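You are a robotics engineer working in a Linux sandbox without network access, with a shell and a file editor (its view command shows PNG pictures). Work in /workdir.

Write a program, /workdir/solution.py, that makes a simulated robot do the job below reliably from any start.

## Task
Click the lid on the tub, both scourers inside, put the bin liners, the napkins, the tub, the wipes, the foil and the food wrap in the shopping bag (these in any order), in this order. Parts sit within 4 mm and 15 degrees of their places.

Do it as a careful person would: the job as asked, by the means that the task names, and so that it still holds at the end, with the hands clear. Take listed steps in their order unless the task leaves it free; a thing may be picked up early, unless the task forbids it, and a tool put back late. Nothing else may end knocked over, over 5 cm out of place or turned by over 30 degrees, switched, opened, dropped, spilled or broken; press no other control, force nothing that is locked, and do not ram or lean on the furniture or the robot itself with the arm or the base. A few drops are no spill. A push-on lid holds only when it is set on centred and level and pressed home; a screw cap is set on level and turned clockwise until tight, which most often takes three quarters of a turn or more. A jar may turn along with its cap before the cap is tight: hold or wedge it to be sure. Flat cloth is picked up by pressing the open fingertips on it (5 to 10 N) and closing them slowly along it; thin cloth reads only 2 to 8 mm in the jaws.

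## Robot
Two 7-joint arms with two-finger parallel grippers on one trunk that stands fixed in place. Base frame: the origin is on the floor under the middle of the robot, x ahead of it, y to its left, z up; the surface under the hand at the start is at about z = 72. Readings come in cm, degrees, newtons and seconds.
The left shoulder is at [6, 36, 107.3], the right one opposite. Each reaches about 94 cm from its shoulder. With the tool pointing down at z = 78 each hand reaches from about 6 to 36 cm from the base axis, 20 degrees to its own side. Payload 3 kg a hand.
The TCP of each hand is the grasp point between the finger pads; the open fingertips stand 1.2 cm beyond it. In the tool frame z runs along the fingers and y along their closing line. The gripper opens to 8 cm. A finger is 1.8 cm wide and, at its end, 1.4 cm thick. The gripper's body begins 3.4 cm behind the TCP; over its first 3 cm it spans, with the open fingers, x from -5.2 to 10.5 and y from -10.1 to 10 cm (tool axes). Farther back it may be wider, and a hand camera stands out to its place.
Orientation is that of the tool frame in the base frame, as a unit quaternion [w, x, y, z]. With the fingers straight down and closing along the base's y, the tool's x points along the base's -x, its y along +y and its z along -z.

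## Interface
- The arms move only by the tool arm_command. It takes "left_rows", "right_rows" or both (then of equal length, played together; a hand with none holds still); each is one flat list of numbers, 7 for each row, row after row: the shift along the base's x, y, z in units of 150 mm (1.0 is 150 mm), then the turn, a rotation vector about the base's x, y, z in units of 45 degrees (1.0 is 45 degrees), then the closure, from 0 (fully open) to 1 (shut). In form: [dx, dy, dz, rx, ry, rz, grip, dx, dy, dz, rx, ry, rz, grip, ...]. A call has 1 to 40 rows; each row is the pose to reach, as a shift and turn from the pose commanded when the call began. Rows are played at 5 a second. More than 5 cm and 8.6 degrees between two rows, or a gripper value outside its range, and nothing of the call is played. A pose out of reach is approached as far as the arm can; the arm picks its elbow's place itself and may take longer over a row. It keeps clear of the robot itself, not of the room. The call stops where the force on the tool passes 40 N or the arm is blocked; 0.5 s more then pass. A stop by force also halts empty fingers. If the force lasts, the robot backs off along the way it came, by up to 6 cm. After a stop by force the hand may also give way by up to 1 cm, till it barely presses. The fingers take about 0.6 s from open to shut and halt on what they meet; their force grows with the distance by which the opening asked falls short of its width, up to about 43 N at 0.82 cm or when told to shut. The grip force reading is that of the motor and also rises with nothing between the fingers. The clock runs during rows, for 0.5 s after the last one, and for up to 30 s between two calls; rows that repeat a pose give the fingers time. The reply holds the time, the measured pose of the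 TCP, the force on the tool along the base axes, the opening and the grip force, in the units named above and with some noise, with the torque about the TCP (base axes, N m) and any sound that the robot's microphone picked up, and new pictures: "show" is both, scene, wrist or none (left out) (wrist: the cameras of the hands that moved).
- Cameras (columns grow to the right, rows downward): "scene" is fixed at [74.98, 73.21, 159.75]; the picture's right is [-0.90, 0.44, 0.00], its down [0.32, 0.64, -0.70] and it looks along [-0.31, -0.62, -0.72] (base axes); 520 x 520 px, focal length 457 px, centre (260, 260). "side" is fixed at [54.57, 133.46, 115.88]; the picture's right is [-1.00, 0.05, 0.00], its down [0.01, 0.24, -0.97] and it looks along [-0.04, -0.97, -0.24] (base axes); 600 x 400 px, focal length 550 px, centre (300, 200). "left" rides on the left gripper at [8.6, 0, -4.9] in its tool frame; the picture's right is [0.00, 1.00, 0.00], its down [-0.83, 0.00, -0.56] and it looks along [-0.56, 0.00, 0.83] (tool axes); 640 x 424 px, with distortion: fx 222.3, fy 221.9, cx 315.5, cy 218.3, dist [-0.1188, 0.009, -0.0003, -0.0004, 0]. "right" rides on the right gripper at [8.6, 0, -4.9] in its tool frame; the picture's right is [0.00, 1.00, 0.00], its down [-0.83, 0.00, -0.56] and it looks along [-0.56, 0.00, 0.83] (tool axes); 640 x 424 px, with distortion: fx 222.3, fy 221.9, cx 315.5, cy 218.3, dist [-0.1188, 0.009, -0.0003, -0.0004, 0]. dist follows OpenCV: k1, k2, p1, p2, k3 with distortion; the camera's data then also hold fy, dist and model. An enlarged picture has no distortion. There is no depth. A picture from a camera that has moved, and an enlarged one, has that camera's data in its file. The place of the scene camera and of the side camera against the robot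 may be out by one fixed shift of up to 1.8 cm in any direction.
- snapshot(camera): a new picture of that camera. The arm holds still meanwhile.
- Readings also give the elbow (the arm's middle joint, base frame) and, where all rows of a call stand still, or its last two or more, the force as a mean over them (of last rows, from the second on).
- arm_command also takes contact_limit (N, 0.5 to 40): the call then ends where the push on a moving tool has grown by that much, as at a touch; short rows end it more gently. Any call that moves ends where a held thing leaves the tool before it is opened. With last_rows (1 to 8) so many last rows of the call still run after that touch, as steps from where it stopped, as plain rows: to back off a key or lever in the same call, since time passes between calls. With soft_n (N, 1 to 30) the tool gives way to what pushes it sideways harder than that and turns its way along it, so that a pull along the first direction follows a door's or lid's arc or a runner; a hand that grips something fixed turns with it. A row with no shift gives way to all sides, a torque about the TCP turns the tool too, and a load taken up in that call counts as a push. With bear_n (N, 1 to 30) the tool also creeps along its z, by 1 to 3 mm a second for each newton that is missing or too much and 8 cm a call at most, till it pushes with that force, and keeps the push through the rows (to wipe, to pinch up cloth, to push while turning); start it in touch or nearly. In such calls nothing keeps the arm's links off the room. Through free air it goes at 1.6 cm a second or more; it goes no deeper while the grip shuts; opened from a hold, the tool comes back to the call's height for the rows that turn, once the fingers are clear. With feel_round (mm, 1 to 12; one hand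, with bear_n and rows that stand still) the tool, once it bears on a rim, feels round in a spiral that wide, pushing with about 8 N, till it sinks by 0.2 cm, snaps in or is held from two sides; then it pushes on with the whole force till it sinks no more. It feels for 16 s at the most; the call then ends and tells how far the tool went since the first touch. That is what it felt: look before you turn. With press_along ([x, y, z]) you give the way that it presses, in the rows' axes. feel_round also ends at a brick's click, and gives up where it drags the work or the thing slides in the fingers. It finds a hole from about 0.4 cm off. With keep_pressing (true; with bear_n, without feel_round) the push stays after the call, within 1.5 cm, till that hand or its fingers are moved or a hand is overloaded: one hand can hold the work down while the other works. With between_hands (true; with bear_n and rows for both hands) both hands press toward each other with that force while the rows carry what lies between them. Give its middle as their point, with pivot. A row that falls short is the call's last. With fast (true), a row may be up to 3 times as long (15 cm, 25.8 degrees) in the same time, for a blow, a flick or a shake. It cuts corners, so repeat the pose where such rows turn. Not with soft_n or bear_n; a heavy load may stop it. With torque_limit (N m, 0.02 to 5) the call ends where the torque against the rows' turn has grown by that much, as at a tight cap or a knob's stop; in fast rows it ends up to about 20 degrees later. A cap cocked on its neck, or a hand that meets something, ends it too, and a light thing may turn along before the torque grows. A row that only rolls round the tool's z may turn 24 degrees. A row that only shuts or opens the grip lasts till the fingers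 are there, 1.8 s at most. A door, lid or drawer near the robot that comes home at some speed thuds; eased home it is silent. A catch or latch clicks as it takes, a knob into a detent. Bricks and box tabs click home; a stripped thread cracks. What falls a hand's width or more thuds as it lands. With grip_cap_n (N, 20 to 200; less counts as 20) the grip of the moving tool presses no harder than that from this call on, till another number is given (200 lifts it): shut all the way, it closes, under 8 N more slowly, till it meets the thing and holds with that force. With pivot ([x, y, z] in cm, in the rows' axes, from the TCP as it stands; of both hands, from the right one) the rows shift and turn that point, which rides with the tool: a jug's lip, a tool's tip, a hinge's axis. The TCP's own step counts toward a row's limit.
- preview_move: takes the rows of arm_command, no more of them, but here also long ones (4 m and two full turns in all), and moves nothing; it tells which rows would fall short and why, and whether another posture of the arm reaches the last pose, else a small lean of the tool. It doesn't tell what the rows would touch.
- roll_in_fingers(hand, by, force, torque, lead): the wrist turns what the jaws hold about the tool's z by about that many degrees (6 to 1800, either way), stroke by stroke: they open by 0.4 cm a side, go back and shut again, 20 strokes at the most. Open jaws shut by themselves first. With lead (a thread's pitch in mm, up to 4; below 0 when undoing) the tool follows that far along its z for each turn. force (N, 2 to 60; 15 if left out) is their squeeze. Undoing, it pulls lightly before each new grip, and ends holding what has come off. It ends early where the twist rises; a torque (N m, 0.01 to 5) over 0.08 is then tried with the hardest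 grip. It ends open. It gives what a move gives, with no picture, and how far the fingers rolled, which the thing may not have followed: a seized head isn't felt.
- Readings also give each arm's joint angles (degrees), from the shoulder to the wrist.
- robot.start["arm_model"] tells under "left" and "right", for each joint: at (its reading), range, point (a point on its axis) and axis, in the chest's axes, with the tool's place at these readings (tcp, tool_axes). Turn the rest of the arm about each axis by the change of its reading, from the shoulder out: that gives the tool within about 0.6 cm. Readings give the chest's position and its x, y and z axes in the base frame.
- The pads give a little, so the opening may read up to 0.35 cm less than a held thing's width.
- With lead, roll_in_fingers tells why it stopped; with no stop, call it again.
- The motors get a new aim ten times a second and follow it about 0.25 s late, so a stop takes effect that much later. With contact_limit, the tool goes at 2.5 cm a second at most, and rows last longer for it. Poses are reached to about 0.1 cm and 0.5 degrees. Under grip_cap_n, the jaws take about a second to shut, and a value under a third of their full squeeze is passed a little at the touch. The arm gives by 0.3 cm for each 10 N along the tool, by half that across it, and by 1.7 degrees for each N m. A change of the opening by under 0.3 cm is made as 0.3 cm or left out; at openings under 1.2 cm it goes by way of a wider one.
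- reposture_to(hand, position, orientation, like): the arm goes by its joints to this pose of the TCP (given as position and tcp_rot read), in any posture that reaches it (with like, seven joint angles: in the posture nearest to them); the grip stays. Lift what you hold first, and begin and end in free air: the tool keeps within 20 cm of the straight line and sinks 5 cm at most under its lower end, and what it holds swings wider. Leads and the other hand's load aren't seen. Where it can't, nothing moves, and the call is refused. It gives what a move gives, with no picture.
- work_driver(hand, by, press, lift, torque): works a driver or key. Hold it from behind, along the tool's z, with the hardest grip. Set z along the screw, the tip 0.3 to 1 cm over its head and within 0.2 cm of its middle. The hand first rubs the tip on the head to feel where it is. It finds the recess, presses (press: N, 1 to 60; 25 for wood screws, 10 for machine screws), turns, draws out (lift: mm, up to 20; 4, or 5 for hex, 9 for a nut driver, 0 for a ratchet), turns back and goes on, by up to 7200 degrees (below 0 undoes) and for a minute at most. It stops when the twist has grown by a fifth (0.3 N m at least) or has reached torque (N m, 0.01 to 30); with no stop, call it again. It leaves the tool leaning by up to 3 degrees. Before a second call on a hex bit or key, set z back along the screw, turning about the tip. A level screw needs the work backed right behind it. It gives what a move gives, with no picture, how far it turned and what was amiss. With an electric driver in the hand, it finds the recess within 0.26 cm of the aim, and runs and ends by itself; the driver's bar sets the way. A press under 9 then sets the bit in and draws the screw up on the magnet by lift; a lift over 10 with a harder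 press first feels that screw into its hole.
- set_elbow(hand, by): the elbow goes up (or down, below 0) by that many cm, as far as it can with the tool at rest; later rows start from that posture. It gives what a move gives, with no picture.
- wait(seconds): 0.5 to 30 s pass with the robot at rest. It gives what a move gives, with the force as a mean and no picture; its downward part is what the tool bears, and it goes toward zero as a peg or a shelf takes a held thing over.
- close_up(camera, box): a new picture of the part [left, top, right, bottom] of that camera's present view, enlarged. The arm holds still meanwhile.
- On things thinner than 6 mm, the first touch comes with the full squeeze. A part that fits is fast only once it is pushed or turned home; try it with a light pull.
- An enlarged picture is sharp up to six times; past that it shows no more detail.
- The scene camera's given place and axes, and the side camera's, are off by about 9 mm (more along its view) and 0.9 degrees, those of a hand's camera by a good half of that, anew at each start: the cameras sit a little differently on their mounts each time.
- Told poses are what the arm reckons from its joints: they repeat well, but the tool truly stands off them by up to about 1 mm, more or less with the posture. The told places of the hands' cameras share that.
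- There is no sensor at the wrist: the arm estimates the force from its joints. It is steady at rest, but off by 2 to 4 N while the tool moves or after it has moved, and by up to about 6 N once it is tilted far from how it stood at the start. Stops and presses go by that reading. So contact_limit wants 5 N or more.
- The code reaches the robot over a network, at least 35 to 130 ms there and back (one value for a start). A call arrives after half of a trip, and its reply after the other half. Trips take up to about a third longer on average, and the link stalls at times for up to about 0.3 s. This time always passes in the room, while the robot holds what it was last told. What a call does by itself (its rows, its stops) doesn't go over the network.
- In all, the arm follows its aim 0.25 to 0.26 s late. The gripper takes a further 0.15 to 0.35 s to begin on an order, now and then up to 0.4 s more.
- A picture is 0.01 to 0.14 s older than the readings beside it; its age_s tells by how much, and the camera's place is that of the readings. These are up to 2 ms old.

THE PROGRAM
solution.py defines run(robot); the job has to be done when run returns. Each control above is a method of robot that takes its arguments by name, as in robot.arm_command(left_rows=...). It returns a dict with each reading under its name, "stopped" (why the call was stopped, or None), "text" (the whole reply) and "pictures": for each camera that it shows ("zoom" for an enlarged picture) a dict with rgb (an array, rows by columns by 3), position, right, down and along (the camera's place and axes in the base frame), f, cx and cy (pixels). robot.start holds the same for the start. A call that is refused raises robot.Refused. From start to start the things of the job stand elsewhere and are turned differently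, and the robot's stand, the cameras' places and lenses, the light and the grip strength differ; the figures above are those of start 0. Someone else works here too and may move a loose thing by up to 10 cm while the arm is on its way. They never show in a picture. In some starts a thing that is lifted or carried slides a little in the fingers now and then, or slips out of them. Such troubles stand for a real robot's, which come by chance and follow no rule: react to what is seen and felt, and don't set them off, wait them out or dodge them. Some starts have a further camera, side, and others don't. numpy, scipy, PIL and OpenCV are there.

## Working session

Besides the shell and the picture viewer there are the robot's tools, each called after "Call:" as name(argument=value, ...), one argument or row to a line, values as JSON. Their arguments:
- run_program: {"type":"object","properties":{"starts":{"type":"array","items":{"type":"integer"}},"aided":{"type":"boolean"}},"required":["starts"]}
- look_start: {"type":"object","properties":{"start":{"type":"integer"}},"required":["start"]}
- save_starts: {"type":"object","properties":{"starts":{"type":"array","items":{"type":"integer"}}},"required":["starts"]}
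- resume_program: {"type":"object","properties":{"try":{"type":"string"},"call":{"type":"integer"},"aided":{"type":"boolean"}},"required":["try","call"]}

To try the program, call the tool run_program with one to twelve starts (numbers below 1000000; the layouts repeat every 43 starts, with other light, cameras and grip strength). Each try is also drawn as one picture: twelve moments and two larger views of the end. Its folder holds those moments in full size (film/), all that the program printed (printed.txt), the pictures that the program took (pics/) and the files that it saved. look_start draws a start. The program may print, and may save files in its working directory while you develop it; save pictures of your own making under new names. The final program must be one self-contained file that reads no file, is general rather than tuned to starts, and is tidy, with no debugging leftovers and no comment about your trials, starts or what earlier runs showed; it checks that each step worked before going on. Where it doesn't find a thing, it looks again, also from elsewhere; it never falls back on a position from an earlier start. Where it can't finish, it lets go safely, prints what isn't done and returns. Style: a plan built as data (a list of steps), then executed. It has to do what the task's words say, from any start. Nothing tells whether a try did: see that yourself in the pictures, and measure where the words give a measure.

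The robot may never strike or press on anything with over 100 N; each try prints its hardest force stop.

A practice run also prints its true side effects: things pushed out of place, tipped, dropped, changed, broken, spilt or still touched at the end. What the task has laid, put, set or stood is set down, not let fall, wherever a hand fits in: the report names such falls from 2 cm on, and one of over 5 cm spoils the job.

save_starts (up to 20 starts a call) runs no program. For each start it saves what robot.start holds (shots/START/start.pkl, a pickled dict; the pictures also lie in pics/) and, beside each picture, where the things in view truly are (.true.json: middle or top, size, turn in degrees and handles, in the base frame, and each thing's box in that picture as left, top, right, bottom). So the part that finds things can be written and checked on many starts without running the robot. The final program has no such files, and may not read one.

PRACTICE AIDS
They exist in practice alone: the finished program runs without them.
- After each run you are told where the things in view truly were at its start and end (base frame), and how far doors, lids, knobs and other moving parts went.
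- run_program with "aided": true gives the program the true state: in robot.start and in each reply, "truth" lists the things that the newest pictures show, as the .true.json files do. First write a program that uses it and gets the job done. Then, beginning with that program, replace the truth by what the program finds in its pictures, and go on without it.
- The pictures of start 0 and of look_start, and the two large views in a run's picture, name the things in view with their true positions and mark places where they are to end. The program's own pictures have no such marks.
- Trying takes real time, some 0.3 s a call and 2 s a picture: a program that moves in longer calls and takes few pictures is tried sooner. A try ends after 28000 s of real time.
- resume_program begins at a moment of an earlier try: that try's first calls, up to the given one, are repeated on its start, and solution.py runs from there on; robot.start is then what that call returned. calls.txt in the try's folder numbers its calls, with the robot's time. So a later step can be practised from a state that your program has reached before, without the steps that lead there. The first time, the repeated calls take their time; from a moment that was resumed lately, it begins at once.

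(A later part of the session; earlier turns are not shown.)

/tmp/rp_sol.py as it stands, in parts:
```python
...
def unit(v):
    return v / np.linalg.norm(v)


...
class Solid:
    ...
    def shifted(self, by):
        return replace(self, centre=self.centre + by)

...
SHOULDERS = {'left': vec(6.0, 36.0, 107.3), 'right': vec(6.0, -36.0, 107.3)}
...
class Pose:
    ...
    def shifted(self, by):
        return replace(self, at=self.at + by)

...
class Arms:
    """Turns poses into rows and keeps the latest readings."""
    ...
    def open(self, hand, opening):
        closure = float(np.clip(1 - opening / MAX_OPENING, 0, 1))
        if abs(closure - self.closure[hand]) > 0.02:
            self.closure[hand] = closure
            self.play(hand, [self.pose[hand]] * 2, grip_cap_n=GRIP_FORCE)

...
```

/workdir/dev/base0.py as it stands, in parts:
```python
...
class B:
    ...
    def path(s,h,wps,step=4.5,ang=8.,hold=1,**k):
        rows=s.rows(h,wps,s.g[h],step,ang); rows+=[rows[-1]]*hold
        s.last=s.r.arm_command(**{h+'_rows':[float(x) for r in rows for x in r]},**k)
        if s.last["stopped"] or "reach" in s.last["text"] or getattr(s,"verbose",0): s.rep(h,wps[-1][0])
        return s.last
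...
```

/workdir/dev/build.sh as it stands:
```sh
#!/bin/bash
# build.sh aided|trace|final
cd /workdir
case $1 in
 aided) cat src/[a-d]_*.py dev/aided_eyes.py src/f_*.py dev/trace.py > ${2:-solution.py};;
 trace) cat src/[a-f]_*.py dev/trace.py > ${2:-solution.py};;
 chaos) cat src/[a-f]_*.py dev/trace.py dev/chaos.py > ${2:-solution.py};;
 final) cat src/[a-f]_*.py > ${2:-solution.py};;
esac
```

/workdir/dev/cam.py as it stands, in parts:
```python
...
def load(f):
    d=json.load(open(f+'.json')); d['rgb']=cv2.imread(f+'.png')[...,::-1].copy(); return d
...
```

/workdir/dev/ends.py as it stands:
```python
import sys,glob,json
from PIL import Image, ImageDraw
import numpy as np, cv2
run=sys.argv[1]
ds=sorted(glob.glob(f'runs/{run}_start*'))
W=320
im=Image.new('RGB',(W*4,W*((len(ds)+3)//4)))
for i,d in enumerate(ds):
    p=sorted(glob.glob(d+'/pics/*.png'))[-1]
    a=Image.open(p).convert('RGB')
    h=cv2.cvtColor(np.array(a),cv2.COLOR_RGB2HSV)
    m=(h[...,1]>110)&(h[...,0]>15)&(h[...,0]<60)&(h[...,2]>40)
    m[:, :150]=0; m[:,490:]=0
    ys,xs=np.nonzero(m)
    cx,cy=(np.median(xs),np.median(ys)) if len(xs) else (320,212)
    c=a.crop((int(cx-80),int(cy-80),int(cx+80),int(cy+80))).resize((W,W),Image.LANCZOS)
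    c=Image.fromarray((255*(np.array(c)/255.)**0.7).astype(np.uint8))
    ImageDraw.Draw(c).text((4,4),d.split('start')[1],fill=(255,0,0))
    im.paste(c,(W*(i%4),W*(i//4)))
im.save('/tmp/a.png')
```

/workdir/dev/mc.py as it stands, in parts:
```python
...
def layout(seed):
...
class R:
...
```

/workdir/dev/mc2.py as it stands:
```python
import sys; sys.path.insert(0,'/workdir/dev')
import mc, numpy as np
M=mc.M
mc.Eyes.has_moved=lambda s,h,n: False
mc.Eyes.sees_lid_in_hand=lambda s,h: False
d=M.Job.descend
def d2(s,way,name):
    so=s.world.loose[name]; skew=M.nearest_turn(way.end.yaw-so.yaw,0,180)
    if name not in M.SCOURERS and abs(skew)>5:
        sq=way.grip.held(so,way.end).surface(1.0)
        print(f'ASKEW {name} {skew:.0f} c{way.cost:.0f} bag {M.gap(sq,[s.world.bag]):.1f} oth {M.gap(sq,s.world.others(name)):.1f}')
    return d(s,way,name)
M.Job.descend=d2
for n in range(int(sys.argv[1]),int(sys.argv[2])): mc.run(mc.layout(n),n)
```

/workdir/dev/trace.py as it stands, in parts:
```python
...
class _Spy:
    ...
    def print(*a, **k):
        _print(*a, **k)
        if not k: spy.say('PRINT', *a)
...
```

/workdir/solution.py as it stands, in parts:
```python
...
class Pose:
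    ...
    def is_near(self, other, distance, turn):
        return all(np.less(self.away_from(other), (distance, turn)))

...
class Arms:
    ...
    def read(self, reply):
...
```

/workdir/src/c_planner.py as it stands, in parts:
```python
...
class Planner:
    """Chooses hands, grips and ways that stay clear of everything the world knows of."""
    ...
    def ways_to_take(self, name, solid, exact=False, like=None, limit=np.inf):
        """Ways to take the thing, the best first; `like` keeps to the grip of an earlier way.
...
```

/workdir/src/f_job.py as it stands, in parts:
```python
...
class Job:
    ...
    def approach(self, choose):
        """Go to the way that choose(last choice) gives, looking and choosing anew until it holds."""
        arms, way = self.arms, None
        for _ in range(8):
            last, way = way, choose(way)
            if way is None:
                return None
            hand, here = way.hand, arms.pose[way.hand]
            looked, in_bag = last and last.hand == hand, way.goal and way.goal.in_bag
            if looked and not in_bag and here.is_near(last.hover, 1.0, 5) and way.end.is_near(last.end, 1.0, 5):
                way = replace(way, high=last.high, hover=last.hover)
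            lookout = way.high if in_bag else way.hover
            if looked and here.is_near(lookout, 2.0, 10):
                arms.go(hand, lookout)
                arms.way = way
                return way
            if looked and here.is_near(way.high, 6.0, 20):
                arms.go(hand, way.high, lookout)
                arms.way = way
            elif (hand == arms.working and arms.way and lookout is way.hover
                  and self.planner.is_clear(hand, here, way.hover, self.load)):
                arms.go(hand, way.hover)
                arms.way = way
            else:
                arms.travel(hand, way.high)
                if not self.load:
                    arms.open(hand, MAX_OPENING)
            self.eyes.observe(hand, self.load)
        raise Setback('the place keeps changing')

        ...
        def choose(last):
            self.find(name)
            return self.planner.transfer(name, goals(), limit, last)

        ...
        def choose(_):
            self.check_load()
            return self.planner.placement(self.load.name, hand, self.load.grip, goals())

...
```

Call:
run_program(
  starts=[1132,1095,1096,1097,1098,1099,1100,1101,1102,1103,1104,1105],
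)

```text
start 1132: the program ran to its end; ended at 544 s after 426 calls; force stops 0; side effects: none; picture: runs/125_start1132/film.png
truly, at the start (base frame, cm): tub middle [69.6, 9.3, 73.0], turned 56.0 degrees; steel scourer middle [49.3, 32.4, 73.7], turned -153.0 degrees; steel scourer middle [40.4, 15.7, 73.7], turned 147.0 degrees; tub lid middle [68.8, 24.9, 73.4], turned -34.0 degrees; bin liners middle [47.9, 22.5, 74.6], turned -2.0 degrees; shopping bag middle [52.4, -4.0, 79.2]; napkins middle [72.3, -21.6, 74.1], turned -153.0 degrees; wipes middle [68.7, -40.5, 73.6], turned 156.0 degrees; foil middle [43.0, -40.5, 74.1], turned -81.0 degrees; food wrap middle [50.8, -37.7, 74.1], turned -180.0 degrees
truly, at the end (base frame, cm): tub middle [53.7, -4.7, 81.0], turned 41.0 degrees; steel scourer middle [51.7, -6.5, 81.9], turned -173.0 degrees; steel scourer middle [55.5, -3.3, 82.2], turned -145.0 degrees; tub lid middle [53.7, -4.9, 82.8], turned -139.0 degrees; bin liners middle [47.9, 5.4, 74.6], turned 134.0 degrees; shopping bag middle [51.7, -3.8, 79.3]; napkins middle [55.3, -0.3, 78.3]; wipes middle [52.2, -8.4, 77.8]; foil middle [51.6, -3.0, 74.2], turned 43.0 degrees; food wrap middle [52.4, -11.1, 74.2], turned 129.0 degrees
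Done.

start 1095: the program ran to its end; ended at 501 s after 381 calls; force stops 0; side effects: none; picture: runs/125_start1095/film.png
truly, at the start (base frame, cm): tub middle [52.2, 20.9, 73.0], turned 18.0 degrees; steel scourer middle [49.0, 35.8, 73.7], turned -24.0 degrees; steel scourer middle [34.5, 35.2, 73.7], turned 113.0 degrees; tub lid middle [31.0, 22.1, 73.4], turned -104.0 degrees; bin liners middle [67.5, 15.4, 74.6], turned 36.0 degrees; shopping bag middle [42.4, -4.0, 79.2]; napkins middle [63.2, -22.0, 74.1], turned -98.0 degrees; wipes middle [48.6, -49.4, 73.6], turned -176.0 degrees; foil middle [33.5, -40.2, 74.1], turned -95.0 degrees; food wrap middle [40.7, -36.5, 74.1], turned 179.0 degrees
truly, at the end (base frame, cm): tub middle [43.7, -4.7, 81.1], turned 39.0 degrees; steel scourer middle [41.8, -6.5, 81.9], turned -17.0 degrees; steel scourer middle [45.6, -3.4, 82.2], turned 118.0 degrees; tub lid middle [43.7, -4.9, 82.9], turned -141.0 degrees; bin liners middle [39.1, 4.0, 74.6], turned -45.0 degrees; shopping bag middle [41.8, -4.0, 79.3]; napkins middle [45.8, -0.3, 78.3]; wipes middle [42.5, -8.5, 77.8]; foil middle [41.9, -3.1, 74.1], turned 43.0 degrees; food wrap middle [42.3, -10.7, 74.2], turned -52.0 degrees
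Done.

start 1096: the program ran to its end; ended at 549 s after 415 calls; force stops 0; side effects: none; picture: runs/125_start1096/film.png
truly, at the start (base frame, cm): tub middle [63.0, 14.9, 73.0], turned 81.0 degrees; steel scourer middle [38.3, 36.1, 73.7], turned 53.0 degrees; steel scourer middle [47.0, 22.2, 73.7], turned -112.0 degrees; tub lid middle [51.1, 42.1, 73.4], turned -163.0 degrees; bin liners middle [68.1, 30.4, 74.6], turned -114.0 degrees; shopping bag middle [47.4, 1.0, 79.2]; napkins middle [72.6, -14.9, 74.1], turned -153.0 degrees; wipes middle [54.7, -42.8, 73.6], turned -175.0 degrees; foil middle [38.8, -30.2, 74.1], turned -87.0 degrees; food wrap middle [45.5, -28.2, 74.1], turned 179.0 degrees
truly, at the end (base frame, cm): tub middle [48.2, 0.5, 81.1], turned -141.0 degrees; steel scourer middle [46.2, -1.3, 82.0], turned 118.0 degrees; steel scourer middle [50.1, 1.7, 82.3], turned 25.0 degrees; tub lid middle [48.2, 0.2, 83.1], turned -141.0 degrees; bin liners middle [43.3, 9.0, 74.6], turned -46.0 degrees; shopping bag middle [46.5, 1.3, 79.3]; napkins middle [50.0, 3.8, 78.3]; wipes middle [47.2, -3.8, 77.8]; foil middle [46.5, 2.2, 74.1], turned -137.0 degrees; food wrap middle [46.9, -6.1, 74.2], turned 129.0 degrees
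Done.

start 1097: the program ran to its end; ended at 472 s after 397 calls; force stops 0; side effects: none; picture: runs/125_start1097/film.png
truly, at the start (base frame, cm): tub middle [35.9, 21.6, 73.0], turned -102.0 degrees; steel scourer middle [57.0, 29.9, 73.7], turned -77.0 degrees; steel scourer middle [32.2, 35.4, 73.7], turned 72.0 degrees; tub lid middle [47.6, 27.1, 73.4], turned -110.0 degrees; bin liners middle [63.3, 13.3, 74.6], turned 153.0 degrees; shopping bag middle [42.4, -4.0, 79.2]; napkins middle [53.4, -24.1, 74.1], turned 8.0 degrees; wipes middle [67.0, -41.3, 73.6], turned -176.0 degrees; foil middle [32.0, -41.0, 74.1], turned 94.0 degrees; food wrap middle [42.3, -39.3, 74.1], turned 179.0 degrees
truly, at the end (base frame, cm): tub middle [43.8, -4.5, 81.0], turned -141.0 degrees; steel scourer middle [41.9, -6.3, 81.9], turned -64.0 degrees; steel scourer middle [45.7, -3.2, 82.2], turned -68.0 degrees; tub lid middle [43.9, -4.7, 82.8], turned -141.0 degrees; bin liners middle [38.9, 4.2, 74.6], turned -45.0 degrees; shopping bag middle [41.7, -3.9, 79.3]; napkins middle [45.9, 0.0, 78.3]; wipes middle [42.4, -8.4, 77.8]; foil middle [41.8, -2.7, 74.2], turned -138.0 degrees; food wrap middle [42.2, -10.8, 74.2], turned 129.0 degrees
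Setback: the place of the wipes has changed
Setback: the place keeps changing
Done.

start 1098: the program ran to its end; ended at 524 s after 395 calls; force stops 0; side effects: none; picture: runs/125_start1098/film.png
truly, at the start (base frame, cm): tub middle [60.9, 13.7, 73.0], turned 13.0 degrees; steel scourer middle [32.9, 30.2, 73.7], turned 38.0 degrees; steel scourer middle [45.1, 26.0, 73.7], turned -34.0 degrees; tub lid middle [62.0, 32.0, 73.4], turned -145.0 degrees; bin liners middle [68.6, 1.0, 74.6], turned -28.0 degrees; shopping bag middle [47.4, -9.0, 79.2]; napkins middle [62.6, -32.3, 74.1], turned -144.0 degrees; wipes middle [61.0, -52.8, 73.6], turned -8.0 degrees; foil middle [35.8, -36.5, 74.1], turned -92.0 degrees; food wrap middle [43.7, -40.8, 74.1], turned -172.0 degrees
truly, at the end (base frame, cm): tub middle [48.9, -10.0, 81.1], turned 40.0 degrees; steel scourer middle [47.0, -11.9, 81.9], turned 75.0 degrees; steel scourer middle [50.7, -8.7, 82.3], turned 5.0 degrees; tub lid middle [48.9, -10.3, 82.9], turned -139.0 degrees; bin liners middle [43.8, -0.9, 74.6], turned -46.0 degrees; shopping bag middle [46.8, -8.9, 79.3]; napkins middle [50.8, -6.5, 78.2]; wipes middle [47.6, -13.8, 77.8]; foil middle [45.8, -7.7, 74.1], turned -137.0 degrees; food wrap middle [47.0, -15.4, 74.2], turned -52.0 degrees
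Done.

start 1099: the program ran to its end; ended at 486 s after 385 calls; force stops 0; side effects: none; picture: runs/125_start1099/film.png
truly, at the start (base frame, cm): tub middle [56.2, 23.3, 73.0], turned -16.0 degrees; steel scourer middle [66.6, 26.8, 73.7], turned -32.0 degrees; steel scourer middle [36.3, 16.7, 73.7], turned -53.0 degrees; tub lid middle [59.9, 44.8, 73.4], turned 52.0 degrees; bin liners middle [75.3, 16.1, 74.6], turned -142.0 degrees; shopping bag middle [52.4, -4.0, 79.2]; napkins middle [71.7, -29.1, 74.1], turned 126.0 degrees; wipes middle [83.6, -37.3, 73.6], turned 168.0 degrees; foil middle [43.0, -32.8, 74.1], turned -89.0 degrees; food wrap middle [51.0, -36.2, 74.1], turned 176.0 degrees
truly, at the end (base frame, cm): tub middle [53.8, -4.8, 81.1], turned 38.0 degrees; steel scourer middle [55.8, -3.5, 82.2], turned 32.0 degrees; steel scourer middle [51.9, -6.5, 82.0], turned -18.0 degrees; tub lid middle [53.9, -5.0, 82.8], turned 38.0 degrees; bin liners middle [49.3, 3.2, 74.6], turned -46.0 degrees; shopping bag middle [51.7, -3.9, 79.3]; napkins middle [55.7, -0.7, 78.3]; wipes middle [52.0, -8.5, 77.8]; foil middle [51.8, -2.7, 74.2], turned -139.0 degrees; food wrap middle [52.3, -11.0, 74.2], turned 129.0 degrees
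Done.

start 1100: the program ran to its end; ended at 494 s after 383 calls; force stops 0; side effects: none; picture: runs/125_start1100/film.png
truly, at the start (base frame, cm): tub middle [52.9, 30.5, 73.0], turned 177.0 degrees; steel scourer middle [55.2, 44.1, 73.7], turned -59.0 degrees; steel scourer middle [42.4, 34.7, 73.7], turned -22.0 degrees; tub lid middle [74.4, 14.0, 73.4], turned 97.0 degrees; bin liners middle [65.5, 41.4, 74.6], turned 13.0 degrees; shopping bag middle [47.4, 1.0, 79.2]; napkins middle [72.7, -21.3, 74.1], turned 73.0 degrees; wipes middle [59.2, -47.8, 73.6], turned 83.0 degrees; foil middle [37.6, -33.9, 74.1], turned -97.0 degrees; food wrap middle [51.5, -27.6, 74.1], turned 170.0 degrees
truly, at the end (base frame, cm): tub middle [48.8, -0.1, 81.0], turned -140.0 degrees; steel scourer middle [50.8, 1.2, 82.1], turned -15.0 degrees; steel scourer middle [47.1, -1.9, 81.9], turned 18.0 degrees; tub lid middle [48.9, -0.3, 82.8], turned -140.0 degrees; bin liners middle [44.1, 9.3, 74.6], turned -46.0 degrees; shopping bag middle [46.7, 1.0, 79.3]; napkins middle [50.4, 4.5, 78.3]; wipes middle [47.5, -3.5, 77.8]; foil middle [46.4, 2.5, 74.1], turned -137.0 degrees; food wrap middle [47.2, -5.1, 74.2], turned 129.0 degrees
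Setback: the left hand stopped: stopped in row 6 (left hand): the held thing left the tool; the commanded pose is now the measured one
Done.

start 1101: the program ran to its end; ended at 592 s after 464 calls; force stops 0; side effects: none; picture: runs/125_start1101/film.png
truly, at the start (base frame, cm): tub middle [65.4, 12.0, 73.0], turned 31.0 degrees; steel scourer middle [51.8, 7.6, 73.7], turned -42.0 degrees; steel scourer middle [77.5, 9.6, 73.7], turned 57.0 degrees; tub lid middle [63.5, 28.1, 73.4], turned 179.0 degrees; bin liners middle [81.9, 27.3, 74.6], turned 168.0 degrees; shopping bag middle [62.4, -14.0, 79.2]; napkins middle [83.5, -33.9, 74.1], turned 35.0 degrees; wipes middle [78.4, -53.5, 73.6], turned 61.0 degrees; foil middle [53.3, -46.8, 74.1], turned 87.0 degrees; food wrap middle [60.8, -49.0, 74.1], turned 178.0 degrees
truly, at the end (base frame, cm): tub middle [64.3, -15.3, 81.0], turned 43.0 degrees; steel scourer middle [62.6, -17.2, 81.9], turned -83.0 degrees; steel scourer middle [66.2, -13.9, 82.1], turned 79.0 degrees; tub lid middle [64.4, -15.5, 82.8], turned -137.0 degrees; bin liners middle [59.2, -5.8, 74.6], turned -46.0 degrees; shopping bag middle [61.8, -13.9, 79.3]; napkins middle [65.9, -10.4, 78.3]; wipes middle [62.9, -18.4, 77.8]; foil middle [61.7, -12.6, 74.2], turned 42.0 degrees; food wrap middle [62.3, -20.6, 74.2], turned 128.0 degrees
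Setback: the foil slipped out
Setback: the right hand stopped: stopped in row 3 (right hand): the held thing left the tool; the commanded pose is now the measured one
Setback: the right hand stopped: stopped in row 5 (right hand): the held thing left the tool; the commanded pose is now the measured one
Done.

start 1102: the program ran to its end; ended at 552 s after 384 calls; force stops 0; side effects: none; picture: runs/125_start1102/film.png
truly, at the start (base frame, cm): tub middle [48.2, -8.0, 73.0], turned -165.0 degrees; steel scourer middle [63.5, 1.9, 73.7], turned 56.0 degrees; steel scourer middle [34.9, 6.2, 73.7], turned 170.0 degrees; tub lid middle [44.7, 8.8, 73.4], turned 79.0 degrees; bin liners middle [79.1, -10.8, 74.6], turned -62.0 degrees; shopping bag middle [47.4, -29.0, 79.2]; napkins middle [79.0, -39.9, 74.1], turned 33.0 degrees; wipes middle [59.1, -66.0, 73.6], turned 95.0 degrees; foil middle [37.2, -63.2, 74.1], turned 85.0 degrees; food wrap middle [45.5, -62.7, 74.1], turned -176.0 degrees
truly, at the end (base frame, cm): tub middle [46.8, -30.7, 80.9], turned -136.0 degrees; steel scourer middle [48.5, -29.3, 82.2], turned -170.0 degrees; steel scourer middle [45.0, -32.7, 81.7], turned -58.0 degrees; tub lid middle [46.8, -31.0, 82.7], turned -136.0 degrees; bin liners middle [43.9, -20.7, 74.6], turned -47.0 degrees; shopping bag middle [46.7, -29.0, 79.3]; napkins middle [50.4, -25.6, 78.3]; wipes middle [47.6, -34.0, 77.8]; foil middle [46.4, -27.9, 74.2], turned 42.0 degrees; food wrap middle [47.7, -36.4, 74.2], turned 128.0 degrees
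Done.

start 1103: the program ran to its end; ended at 469 s after 364 calls; force stops 0; side effects: none; picture: runs/125_start1103/film.png
truly, at the start (base frame, cm): tub middle [64.2, 24.4, 73.0], turned 80.0 degrees; steel scourer middle [62.7, 44.4, 73.7], turned 170.0 degrees; steel scourer middle [44.9, 22.0, 73.7], turned 40.0 degrees; tub lid middle [46.5, 33.4, 73.4], turned -4.0 degrees; bin liners middle [51.1, 47.5, 74.6], turned 30.0 degrees; shopping bag middle [47.4, 1.0, 79.2]; napkins middle [66.2, -15.2, 74.1], turned -171.0 degrees; wipes middle [63.5, -36.6, 73.6], turned -36.0 degrees; foil middle [36.3, -26.9, 74.1], turned -87.0 degrees; food wrap middle [44.9, -33.8, 74.1], turned 176.0 degrees
truly, at the end (base frame, cm): tub middle [48.6, -0.2, 81.1], turned -137.0 degrees; steel scourer middle [46.7, -2.1, 81.9], turned 32.0 degrees; steel scourer middle [50.3, 1.2, 82.3], turned 170.0 degrees; tub lid middle [48.6, -0.4, 82.9], turned -137.0 degrees; bin liners middle [44.7, 8.4, 74.6], turned -44.0 degrees; shopping bag middle [46.7, 1.1, 79.3]; napkins middle [51.2, 3.4, 78.3]; wipes middle [47.5, -4.0, 77.8]; foil middle [46.0, 2.6, 74.1], turned -137.0 degrees; food wrap middle [46.8, -4.7, 74.2], turned 129.0 degrees
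Done.

start 1104: the program ran to its end; ended at 534 s after 380 calls; force stops 0; side effects: none; picture: runs/125_start1104/film.png
truly, at the start (base frame, cm): tub middle [75.5, 35.6, 73.0], turned 65.0 degrees; steel scourer middle [61.4, 48.3, 73.7], turned -36.0 degrees; steel scourer middle [51.0, 27.5, 73.7], turned -69.0 degrees; tub lid middle [71.4, 18.3, 73.4], turned -80.0 degrees; bin liners middle [44.9, 46.7, 74.6], turned 144.0 degrees; shopping bag middle [52.4, 6.0, 79.2]; napkins middle [62.2, -26.2, 74.1], turned -128.0 degrees; wipes middle [64.3, -41.8, 73.6], turned 85.0 degrees; foil middle [41.0, -21.8, 74.1], turned 79.0 degrees; food wrap middle [51.5, -26.7, 74.1], turned -178.0 degrees
truly, at the end (base frame, cm): tub middle [54.1, 5.0, 81.0], turned 40.0 degrees; steel scourer middle [55.9, 6.3, 82.2], turned 6.0 degrees; steel scourer middle [52.2, 3.2, 81.9], turned -129.0 degrees; tub lid middle [54.1, 4.8, 82.8], turned -140.0 degrees; bin liners middle [49.8, 13.3, 74.6], turned -46.0 degrees; shopping bag middle [51.7, 6.1, 79.3]; napkins middle [55.9, 9.3, 78.3]; wipes middle [52.6, 1.2, 77.8]; foil middle [51.3, 6.3, 74.2], turned -140.0 degrees; food wrap middle [52.3, -1.7, 74.2], turned 129.0 degrees
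Done.

start 1105: the program ran to its end; ended at 546 s after 389 calls; force stops 0; side effects: none; picture: runs/125_start1105/film.png
truly, at the start (base frame, cm): tub middle [51.7, -1.5, 73.0], turned 8.0 degrees; steel scourer middle [47.1, 9.3, 73.7], turned -84.0 degrees; steel scourer middle [49.3, 22.5, 73.7], turned -108.0 degrees; tub lid middle [59.4, 17.9, 73.4], turned -9.0 degrees; bin liners middle [79.7, -10.6, 74.6], turned 95.0 degrees; shopping bag middle [52.5, -24.0, 79.2]; napkins middle [83.3, -39.8, 74.1], turned 166.0 degrees; wipes middle [73.3, -68.4, 73.6], turned -36.0 degrees; foil middle [43.2, -56.4, 74.1], turned -97.0 degrees; food wrap middle [60.7, -54.3, 74.1], turned -175.0 degrees
truly, at the end (base frame, cm): tub middle [53.9, -25.0, 81.1], turned -142.0 degrees; steel scourer middle [52.0, -26.8, 82.0], turned 107.0 degrees; steel scourer middle [55.8, -23.8, 82.2], turned -108.0 degrees; tub lid middle [53.9, -25.2, 82.9], turned -142.0 degrees; bin liners middle [48.3, -15.4, 74.6], turned -46.0 degrees; shopping bag middle [51.7, -23.9, 79.3]; napkins middle [55.5, -21.3, 78.3]; wipes middle [52.2, -28.9, 77.8]; foil middle [51.4, -22.8, 74.2], turned -139.0 degrees; food wrap middle [52.4, -31.3, 74.2], turned 129.0 degrees
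Setback: the left hand stopped: stopped in row 6 (left hand): the held thing left the tool; the commanded pose is now the measured one
Done.
```

```bash
cd /workdir; export OMP_NUM_THREADS=1; cp solution.py dev/fallback_125.py; python3 dev/ends.py 125; cut -c1-130 /tmp/mc_new.txt
```

```text
15 | cpu 13 | end 314.4 | shoves | 0 | spots | 0 | ok
16 | cpu 16 | end 309.2 | shoves | 0 | spots | 0 | ok
17 | cpu 112 | end 337.4 | shoves | 0 | spots | 1 | ok
18 | cpu 56 | end 339.0 | shoves | 0 | spots | 0 | ok
19 | cpu 72 | end 307.6 | shoves | 0 | spots | 0 | ok
20 | cpu 87 | end 353.6 | shoves | 1 | spots | 2 | ok
21 | cpu 30 | end 342.8 | shoves | 0 | spots | 0 | ok
22 | cpu 64 | end 328.2 | shoves | 0 | spots | 1 | ASKEW tub -12 c3 bag 5.0 oth 1.3 | Done. | bag [47. -9.] foil(-11,-31,82) food(
23 | cpu 25 | end 318.4 | shoves | 0 | spots | 0 | ok
24 | cpu 48 | end 330.6 | shoves | 0 | spots | 1 | ok
25 | cpu 36 | end 352.0 | shoves | 1 | spots | 1 | ASKEW bin liners 24 c20 bag 5.0 oth 5.0 | Done. | bag [62. -4.] foil(-10,-36,90
26 | cpu 15 | end 316.2 | shoves | 0 | spots | 0 | ok
27 | cpu 14 | end 322.2 | shoves | 0 | spots | 0 | ok
28 | cpu 15 | end 330.2 | shoves | 0 | spots | 0 | ok
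29 | cpu 17 | end 321.2 | shoves | 0 | spots | 0 | ok
30 | cpu 21 | end 324.0 | shoves | 0 | spots | 0 | ok
31 | cpu 18 | end 307.8 | shoves | 0 | spots | 0 | ok
32 | cpu 62 | end 61.2 | shoves | 10 | spots | 11 | Not done: seat the second scourer; set the lid on the tub; click the lid home;
33 | cpu 38 | end 364.0 | shoves | 1 | spots | 2 | ASKEW napkins 24 c13 bag 5.0 oth 5.0 | Done. | bag [ 62. -14.] foil(-4,-38,86) 
34 | cpu 27 | end 332.2 | shoves | 0 | spots | 0 | ok
35 | cpu 15 | end 320.4 | shoves | 0 | spots | 0 | ok
36 | cpu 12 | end 324.4 | shoves | 0 | spots | 0 | ok
37 | cpu 26 | end 358.4 | shoves | 0 | spots | 1 | ASKEW tub -12 c4 bag 5.0 oth 4.1 | Done. | bag [62.  6.] foil(-11,-30,87) food(
38 | cpu 67 | end 335.8 | shoves | 0 | spots | 1 | ASKEW bin liners 24 c5 bag 4.3 oth 5.0 | Done. | bag [47. -9.] foil(-4,-42,91) 
39 | cpu 14 | end 325.2 | shoves | 0 | spots | 0 | ok
40 | cpu 36 | end 342.4 | shoves | 0 | spots | 1 | ok
41 | cpu 28 | end 333.0 | shoves | 0 | spots | 1 | ASKEW tub 12 c4 bag 5.0 oth 4.1 | Done. | bag [57.  1.] foil(-7,-32,81) food(2,
42 | cpu 38 | end 352.8 | shoves | 1 | spots | 1 | ASKEW napkins 24 c26 bag 5.0 oth 5.0 | Done. | bag [62.  6.] foil(-5,-30,83) fo
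43 | cpu 12 | end 323.6 | shoves | 0 | spots | 0 | ok
44 | cpu 23 | end 329.6 | shoves | 0 | spots | 0 | ok
45 | cpu 14 | end 307.0 | shoves | 0 | spots | 0 | ok
46 | cpu 30 | end 359.4 | shoves | 0 | spots | 1 | ok
47 | cpu 13 | end 327.8 | shoves | 0 | spots | 0 | ok
48 | cpu 14 | end 322.8 | shoves | 0 | spots | 0 | ok
49 | cpu 51 | end 369.4 | shoves | 0 | spots | 1 | ok
50 | cpu 37 | end 344.6 | shoves | 0 | spots | 1 | ASKEW lid -12 c6 bag 1.8 oth 5.0 | Done. | bag [47. -9.] foil(-11,-33,102) food
51 | cpu 38 | end 347.2 | shoves | 0 | spots | 1 | ok
52 | cpu 33 | end 337.4 | shoves | 0 | spots | 1 | ok
```

View /tmp/a.png

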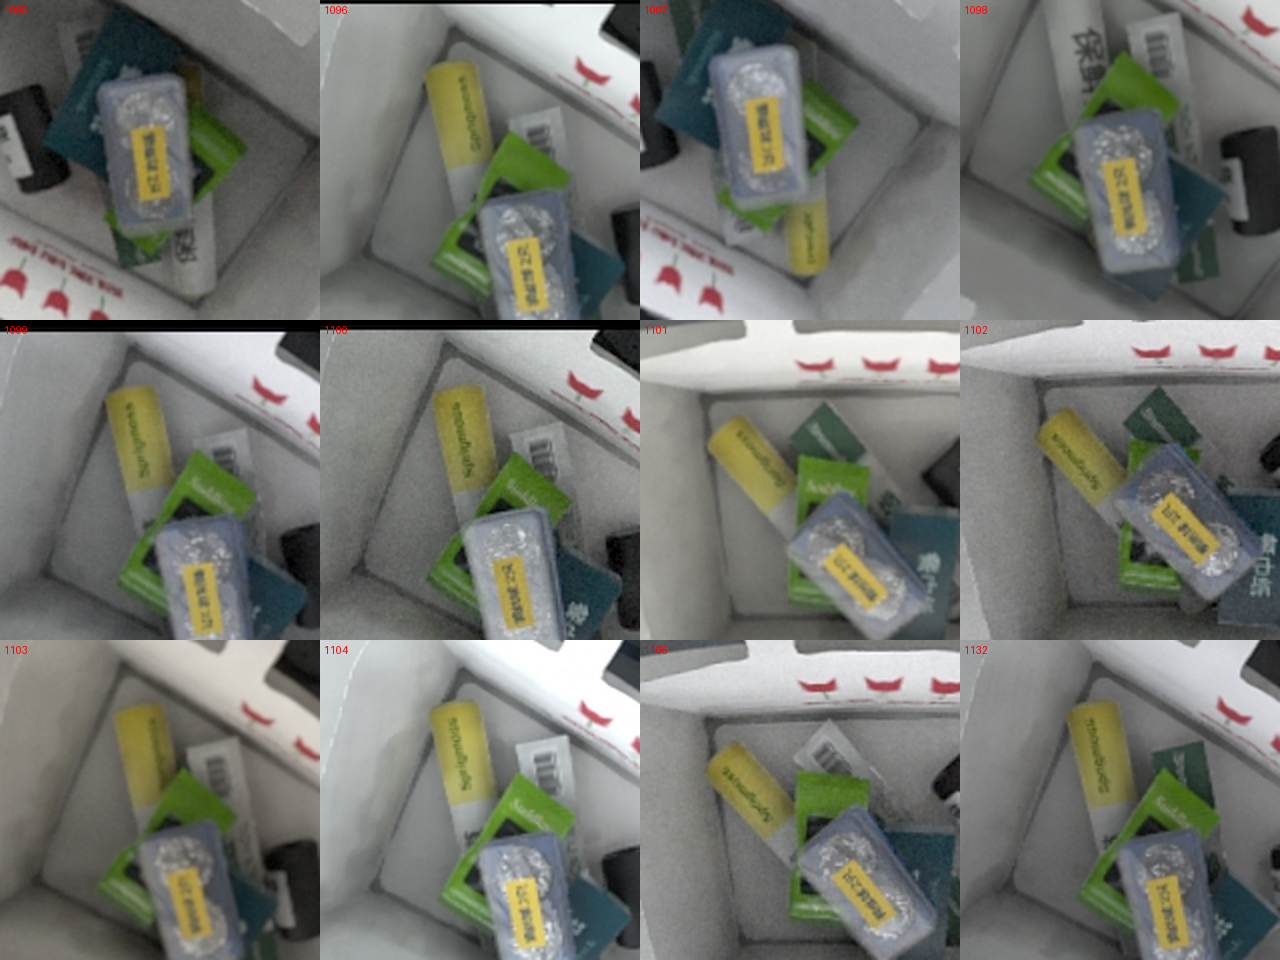

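```bash
cd /workdir; export OMP_NUM_THREADS=1; grep '^32 ' /tmp/mc_new.txt; grep -v ' [lr] [0-9]* \[' /tmp/mc/32/log.txt | grep -v viewpoint | cut -c1-170 | head -50; mv src /tmp/src_new; cp -r /tmp/src_123 src; python3 dev/mc2.py 32 33; rm -r src; mv /tmp/src_new src; dev/build.sh final /tmp/chk.py; cmp /tmp/chk.py solution.py && echo in-sync
```

```text
32 | cpu 62 | end 61.2 | shoves | 10 | spots | 11 | Not done: seat the second scourer; set the lid on the tub; click the lid home; fold the handles out of the way; bag the food wrap; bag the bin liners; bag the foil; bag the wipes; bag the napkins; bag the closed tub | Setback: no hand can get at the second scourer | bag [ 62. -14.] foil(-8,-37,95) food(6,-33,85) wipe(18,-43,119) napk(24,-12,15) tub(12,26,147) lid(24,48,165) bin (-2,35,155) firs(10,48,92) seco(21,17,137)
#0 t=0 ===== seat_scourer [1]
#0 t=0 free_spots 3.5s tub ['left', 'right'] 80
#2 t=0 transfer 2.2s tub left c2.7 [72.4 13.1 73.6] y-33 p0 r0 o8.0 -1.2 step[0. 8.]
#6 t=5.0 transfer 0.6s tub left c2.1 [72.4 13.1 73.6] y-33 p0 r0 o8.0 -1.2 step[0. 8.]
#9 t=6.6 transfer 0.7s tub left c2.0 [72.4 13.1 73.6] y-33 p0 r0 o8.0 -1.2 step[0. 8.]
#15 t=15.6 placement 0.3s tub left c0.2 [74.4 13.  73.6] y-60 p0 r0 o8.0 -1.2 step[0. 0.]
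#17 t=17.2 placement 0.1s tub left c0.1 [74.4 13.  73.6] y-60 p0 r0 o8.0 -1.2 step[0. 0.]
#24 t=24.6 transfer 0.2s first scourer left c0.1 [71.8 33.6 74.6] y-60 p0 r0 o6.8 0.0 step[0. 0.]
#27 t=26.4 transfer 0.2s first scourer left c0.1 [71.8 33.6 74.6] y-60 p0 r0 o6.8 0.0 step[0. 0.]
#34 t=35.4 placement 0.1s first scourer left c0.1 [73.8 14.1 75.5] y-60 p0 r0 o6.8 0.0 step[0. 0.]
#36 t=37.2 placement 0.0s first scourer left c0.0 [73.8 14.1 75.5] y-60 p0 r0 o6.8 0.0 step[0. 0.]
#41 t=44.6 ===== seat_scourer [2]
#41 t=44.6 transfer 0.1s second scourer None
#41 t=44.6 free_spots 2.8s second scourer ['left'] 80
#41 t=44.6 transfer 0.1s second scourer None
#41 t=44.6 shove 0.2s second scourer None None
#41 t=44.6 transfer 0.1s second scourer None
#41 t=44.6 PRINT Setback: no hand can get at the second scourer
#41 t=44.6 ===== recover []
#43 t=47.4 ===== seat_scourer [2]
#43 t=47.4 transfer 0.1s second scourer None
#45 t=49.2 free_spots 3.0s second scourer ['left'] 80
#45 t=49.2 transfer 0.1s second scourer None
#45 t=49.2 shove 0.2s second scourer None None
#45 t=49.2 transfer 0.1s second scourer None
#45 t=49.2 PRINT Setback: no hand can get at the second scourer
#45 t=49.2 ===== recover []
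#45 t=49.2 ===== seat_scourer [2]
#45 t=49.2 transfer 0.1s second scourer None
#46 t=49.2 free_spots 2.8s second scourer ['left'] 80
#46 t=49.2 transfer 0.1s second scourer None
#46 t=49.2 shove 0.2s second scourer None None
#46 t=49.2 transfer 0.1s second scourer None
#46 t=49.2 PRINT Setback: no hand can get at the second scourer
#46 t=49.2 ===== recover []
#46 t=49.2 ===== seat_scourer [2]
#46 t=49.2 transfer 0.1s second scourer None
#47 t=49.2 free_spots 2.8s second scourer ['left'] 80
#47 t=49.2 transfer 0.1s second scourer None
#47 t=49.2 shove 0.2s second scourer None None
#47 t=49.2 transfer 0.1s second scourer None
#47 t=49.2 PRINT Setback: no hand can get at the second scourer
#47 t=49.2 ===== recover []
#47 t=49.2 ===== seat_scourer [2]
#47 t=49.2 transfer 0.1s second scourer None
#48 t=49.2 free_spots 2.9s second scourer ['left'] 80
#48 t=49.2 transfer 0.1s second scourer None
#48 t=49.2 shove 0.2s second scourer None None
#48 t=49.2 transfer 0.1s second scourer None
#48 t=49.2 PRINT Setback: no hand can get at the second scourer
32 | cpu 40 | end 61.2 | shoves | 10 | spots | 11 | Not done: seat the second scourer; set the lid on the tub; click the lid home; fold the handles out of the way; bag the food wrap; bag the bin liners; bag the foil; bag the wipes; bag the napkins; bag the closed tub | Setback: no hand can get at the second scourer | bag [ 62. -14.] foil(-8,-37,95) food(6,-33,85) wipe(18,-43,119) napk(24,-12,15) tub(12,26,147) lid(24,48,165) bin (-2,35,155) firs(10,48,92) seco(21,17,137)
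in-sync
```

```bash
cd /workdir; export OMP_NUM_THREADS=1; cat > dev/h32.py <<'E'
import sys; sys.path.insert(0,'/workdir/dev')
import mc, numpy as np, glob, json
M=mc.M
far={}
for f in glob.glob('/workdir/shots/*/pics/000_scene.true.json'):
    for t in json.load(open(f))['things']:
        far.setdefault(t['name'],[]).append(min(np.linalg.norm(np.array(t['centre'][:2])-s[:2]) for s in M.SHOULDERS.values()))
print({k:round(max(v),1) for k,v in far.items()})
w=mc.layout(32); r=mc.R(w); a=M.Arms(r); p=M.Planner(w,a); n='second scourer'; s=w.loose[n]
print(s.centre,[np.linalg.norm((s.centre-x)[:2]).round(1) for x in M.SHOULDERS.values()])
print('as is',next(p.ways_to_take(n,s),(None,))[0])
for o in list(w.loose):
    if o!=n:
        x=w.loose.pop(o); print('without',o,next(p.ways_to_take(n,s),(None,))[0]); w.loose[o]=x
for d in (1,2,3,4,6):
    print(d,next(p.ways_to_take(n,s.shifted(d*M.unit((M.SHOULDERS['left']-s.centre)*[1,1,0]))),(None,))[0])
E
python3 dev/h32.py; cut -c1-110 /tmp/mc_new.txt | tail -18
```

```text
{'tub': np.float64(75.1), 'steel scourer': np.float64(76.2), 'tub lid': np.float64(74.2), 'bin liners': np.float64(84.5), 'shopping bag': np.float64(64.8), 'napkins': np.float64(86.1), 'wipes': np.float64(85.0), 'foil': np.float64(58.3), 'food wrap': np.float64(73.0)}
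[83.16715357  2.74829524 73.7       ] [np.float64(84.0), np.float64(86.3)]
as is None
without foil None
without food wrap None
without wipes None
without napkins None
without tub 21.52931083585258
without lid None
without bin liners None
without first scourer None
1 16.229942338061356
2 4.047369306934598
3 3.228452000842543
4 2.855742969035113
6 1.7829777962583946
37 | cpu 26 | end 358.4 | shoves | 0 | spots | 1 | ASKEW tub -12 c4 bag 5.0 oth 4.1 | Done. | bag [62.  6.] fo
38 | cpu 67 | end 335.8 | shoves | 0 | spots | 1 | ASKEW bin liners 24 c5 bag 4.3 oth 5.0 | Done. | bag [47. -
39 | cpu 14 | end 325.2 | shoves | 0 | spots | 0 | ok
40 | cpu 36 | end 342.4 | shoves | 0 | spots | 1 | ok
41 | cpu 28 | end 333.0 | shoves | 0 | spots | 1 | ASKEW tub 12 c4 bag 5.0 oth 4.1 | Done. | bag [57.  1.] foi
42 | cpu 38 | end 352.8 | shoves | 1 | spots | 1 | ASKEW napkins 24 c26 bag 5.0 oth 5.0 | Done. | bag [62.  6.
43 | cpu 12 | end 323.6 | shoves | 0 | spots | 0 | ok
44 | cpu 23 | end 329.6 | shoves | 0 | spots | 0 | ok
45 | cpu 14 | end 307.0 | shoves | 0 | spots | 0 | ok
46 | cpu 30 | end 359.4 | shoves | 0 | spots | 1 | ok
47 | cpu 13 | end 327.8 | shoves | 0 | spots | 0 | ok
48 | cpu 14 | end 322.8 | shoves | 0 | spots | 0 | ok
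49 | cpu 51 | end 369.4 | shoves | 0 | spots | 1 | ok
50 | cpu 37 | end 344.6 | shoves | 0 | spots | 1 | ASKEW lid -12 c6 bag 1.8 oth 5.0 | Done. | bag [47. -9.] fo
51 | cpu 38 | end 347.2 | shoves | 0 | spots | 1 | ok
52 | cpu 33 | end 337.4 | shoves | 0 | spots | 1 | ok
53 | cpu 25 | end 364.0 | shoves | 0 | spots | 1 | ok
54 | cpu 47 | end 384.8 | shoves | 1 | spots | 3 | ASKEW lid -24 c7 bag 1.9 oth 5.0 | Done. | bag [62.  6.] fo
```

```bash
cd /workdir; cat > dev/poses.py <<'E'
import json,glob,numpy as np,os,sys
for f in sorted(glob.glob(f'/workdir/runs/{sys.argv[1]}/pics/*.json')):
    n=int(os.path.basename(f).split('_')[0])
    if not int(sys.argv[2])<=n<=int(sys.argv[3]): continue
    d=json.load(open(f))
    p,r,dn,a=[np.array(d[k],float) for k in('position','right','down','along')]
    x=-0.8266*dn-0.5628*a; z=-0.5628*dn+0.8266*a
    print(os.path.basename(f)[:5],(p-8.6*x+4.9*z).round(1),round(np.degrees(np.arctan2(-x[1],-x[0]))),z[:2].round(1),end=' | ')
E
python3 dev/poses.py 125_start1097 300 999
```

```text
300_r [ 62.8 -46.4  81.1] -87 [-0. -0.] | 314_r [42.5 -7.7 97.9] -10 [-0.  0.] | 324_r [42.6 -7.8 97.8] -10 [-0.  0.] | 327_r [ 43.7  -3.7 112.1] 0 [-0. -0.] | 332_r [ 56.6 -23.5  97.9] 8 [-0.3 -0. ] | 336_r [ 64.3 -23.6  97.9] 9 [-0.3 -0. ] | 340_r [ 56.4 -23.5  97.9] 8 [-0.3 -0. ] | 344_r [ 64.4 -23.5  97.9] 8 [-0.3 -0. ] | 349_r [ 56.4 -23.5  97.9] 7 [-0.3 -0. ] | 353_r [ 64.5 -23.6  97.9] 9 [-0.3 -0. ] | 357_r [ 56.4 -23.5  97.9] 8 [-0.3 -0. ] | 361_r [ 64.5 -23.6  98. ] 8 [-0.3 -0. ] | 362_r [ 64.5 -23.6  98. ] 8 [-0.3 -0. ] | 366_r [ 56.4 -23.6  97.8] 8 [-0.3 -0. ] | 370_r [ 56.4 -23.6  82. ] 8 [-0.3 -0. ] | 386_r [41.7 -1.4 97.9] -180 [0.3 0. ] | 396_r [41.6 -1.4 98. ] -180 [ 0.3 -0. ] | 399_r [ 39.9  -3.8 112. ] -180 [-0.  0.] | 407_l [35.3 21.4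 97.8] -101 [0.  0.3] | 411_l [35.3 21.5 82.6] -101 [0.  0.3] | 416_l [35.4 21.5 79. ] -101 [0.  0.3] | 426_l [42.3 -5.  97.8] -134 [0.2 0.2] | 434_l [42.3 -5.  88.7] -135 [0.2 0.2] | 436_l [42.4 -5.  97.9] -135 [0.2 0.2] | 439_l [ 39.9  -4.8 111.9] -150 [ 0. -0.] | 
```

```bash
cd /workdir; export OMP_NUM_THREADS=1; pkill -f mc2.py; cut -c1-60 /tmp/mc_new.txt | tail -5; python3 - <<'E'
p='src/f_job.py'; s=open(p).read()
a="""        for _ in range(8):
            last, way = way, choose(way)
"""
assert a in s
s=s.replace(a,"""        for looks in range(8):
            last, way = way, choose(way)
""")
a="""            if looked and not in_bag and here.is_near(last.hover, 1.0, 5) and way.end.is_near(last.end, 1.0, 5):
                way = replace(way, high=last.high, hover=last.hover)
"""
assert a in s
s=s.replace(a,"""            committed = looked and not in_bag and (looks > 2 or here.is_near(last.hover, 1.0, 5))
            if committed and way.end.is_near(last.end, 1.0, 5):
                way = replace(way, high=last.high, hover=last.hover)
""")
open(p,'w').write(s)
E
sed -n 28,58p src/f_job.py; python3 dev/mc2.py 5 8 | cut -c1-80; dev/build.sh final; awk 'length>120' solution.py | wc -l; grep -c _Spy solution.py
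```

```text
52 | cpu 33 | end 337.4 | shoves | 0 | spots | 1 | ok
53 | cpu 25 | end 364.0 | shoves | 0 | spots | 1 | ok
54 | cpu 47 | end 384.8 | shoves | 1 | spots | 3 | ASKEW lid
55 | cpu 26 | end 338.6 | shoves | 0 | spots | 1 | ok
56 | cpu 16 | end 319.6 | shoves | 0 | spots | 0 | ok

    def approach(self, choose):
        """Go to the way that choose(last choice) gives, looking and choosing anew until it holds."""
        arms, way = self.arms, None
        for looks in range(8):
            last, way = way, choose(way)
            if way is None:
                return None
            hand, here = way.hand, arms.pose[way.hand]
            looked, in_bag = last and last.hand == hand, way.goal and way.goal.in_bag
            committed = looked and not in_bag and (looks > 2 or here.is_near(last.hover, 1.0, 5))
            if committed and way.end.is_near(last.end, 1.0, 5):
                way = replace(way, high=last.high, hover=last.hover)
            lookout = way.high if in_bag else way.hover
            if looked and here.is_near(lookout, 2.0, 10):
                arms.go(hand, lookout)
                arms.way = way
                return way
            if looked and here.is_near(way.high, 6.0, 20):
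                arms.go(hand, way.high, lookout)
                arms.way = way
            elif (hand == arms.working and arms.way and lookout is way.hover
                  and self.planner.is_clear(hand, here, way.hover, self.load)):
                arms.go(hand, way.hover)
                arms.way = way
            else:
                arms.travel(hand, way.high)
                if not self.load:
                    arms.open(hand, MAX_OPENING)
            self.eyes.observe(hand, self.load)
        raise Setback('the place keeps changing')
5 | cpu 75 | end 354.4 | shoves | 0 | spots | 1 | ok
6 | cpu 27 | end 337.8 | shoves | 0 | spots | 1 | ASKEW bin liners 24 c5 bag 4.0
7 | cpu 11 | end 318.0 | shoves | 0 | spots | 0 | ok
0
0
```

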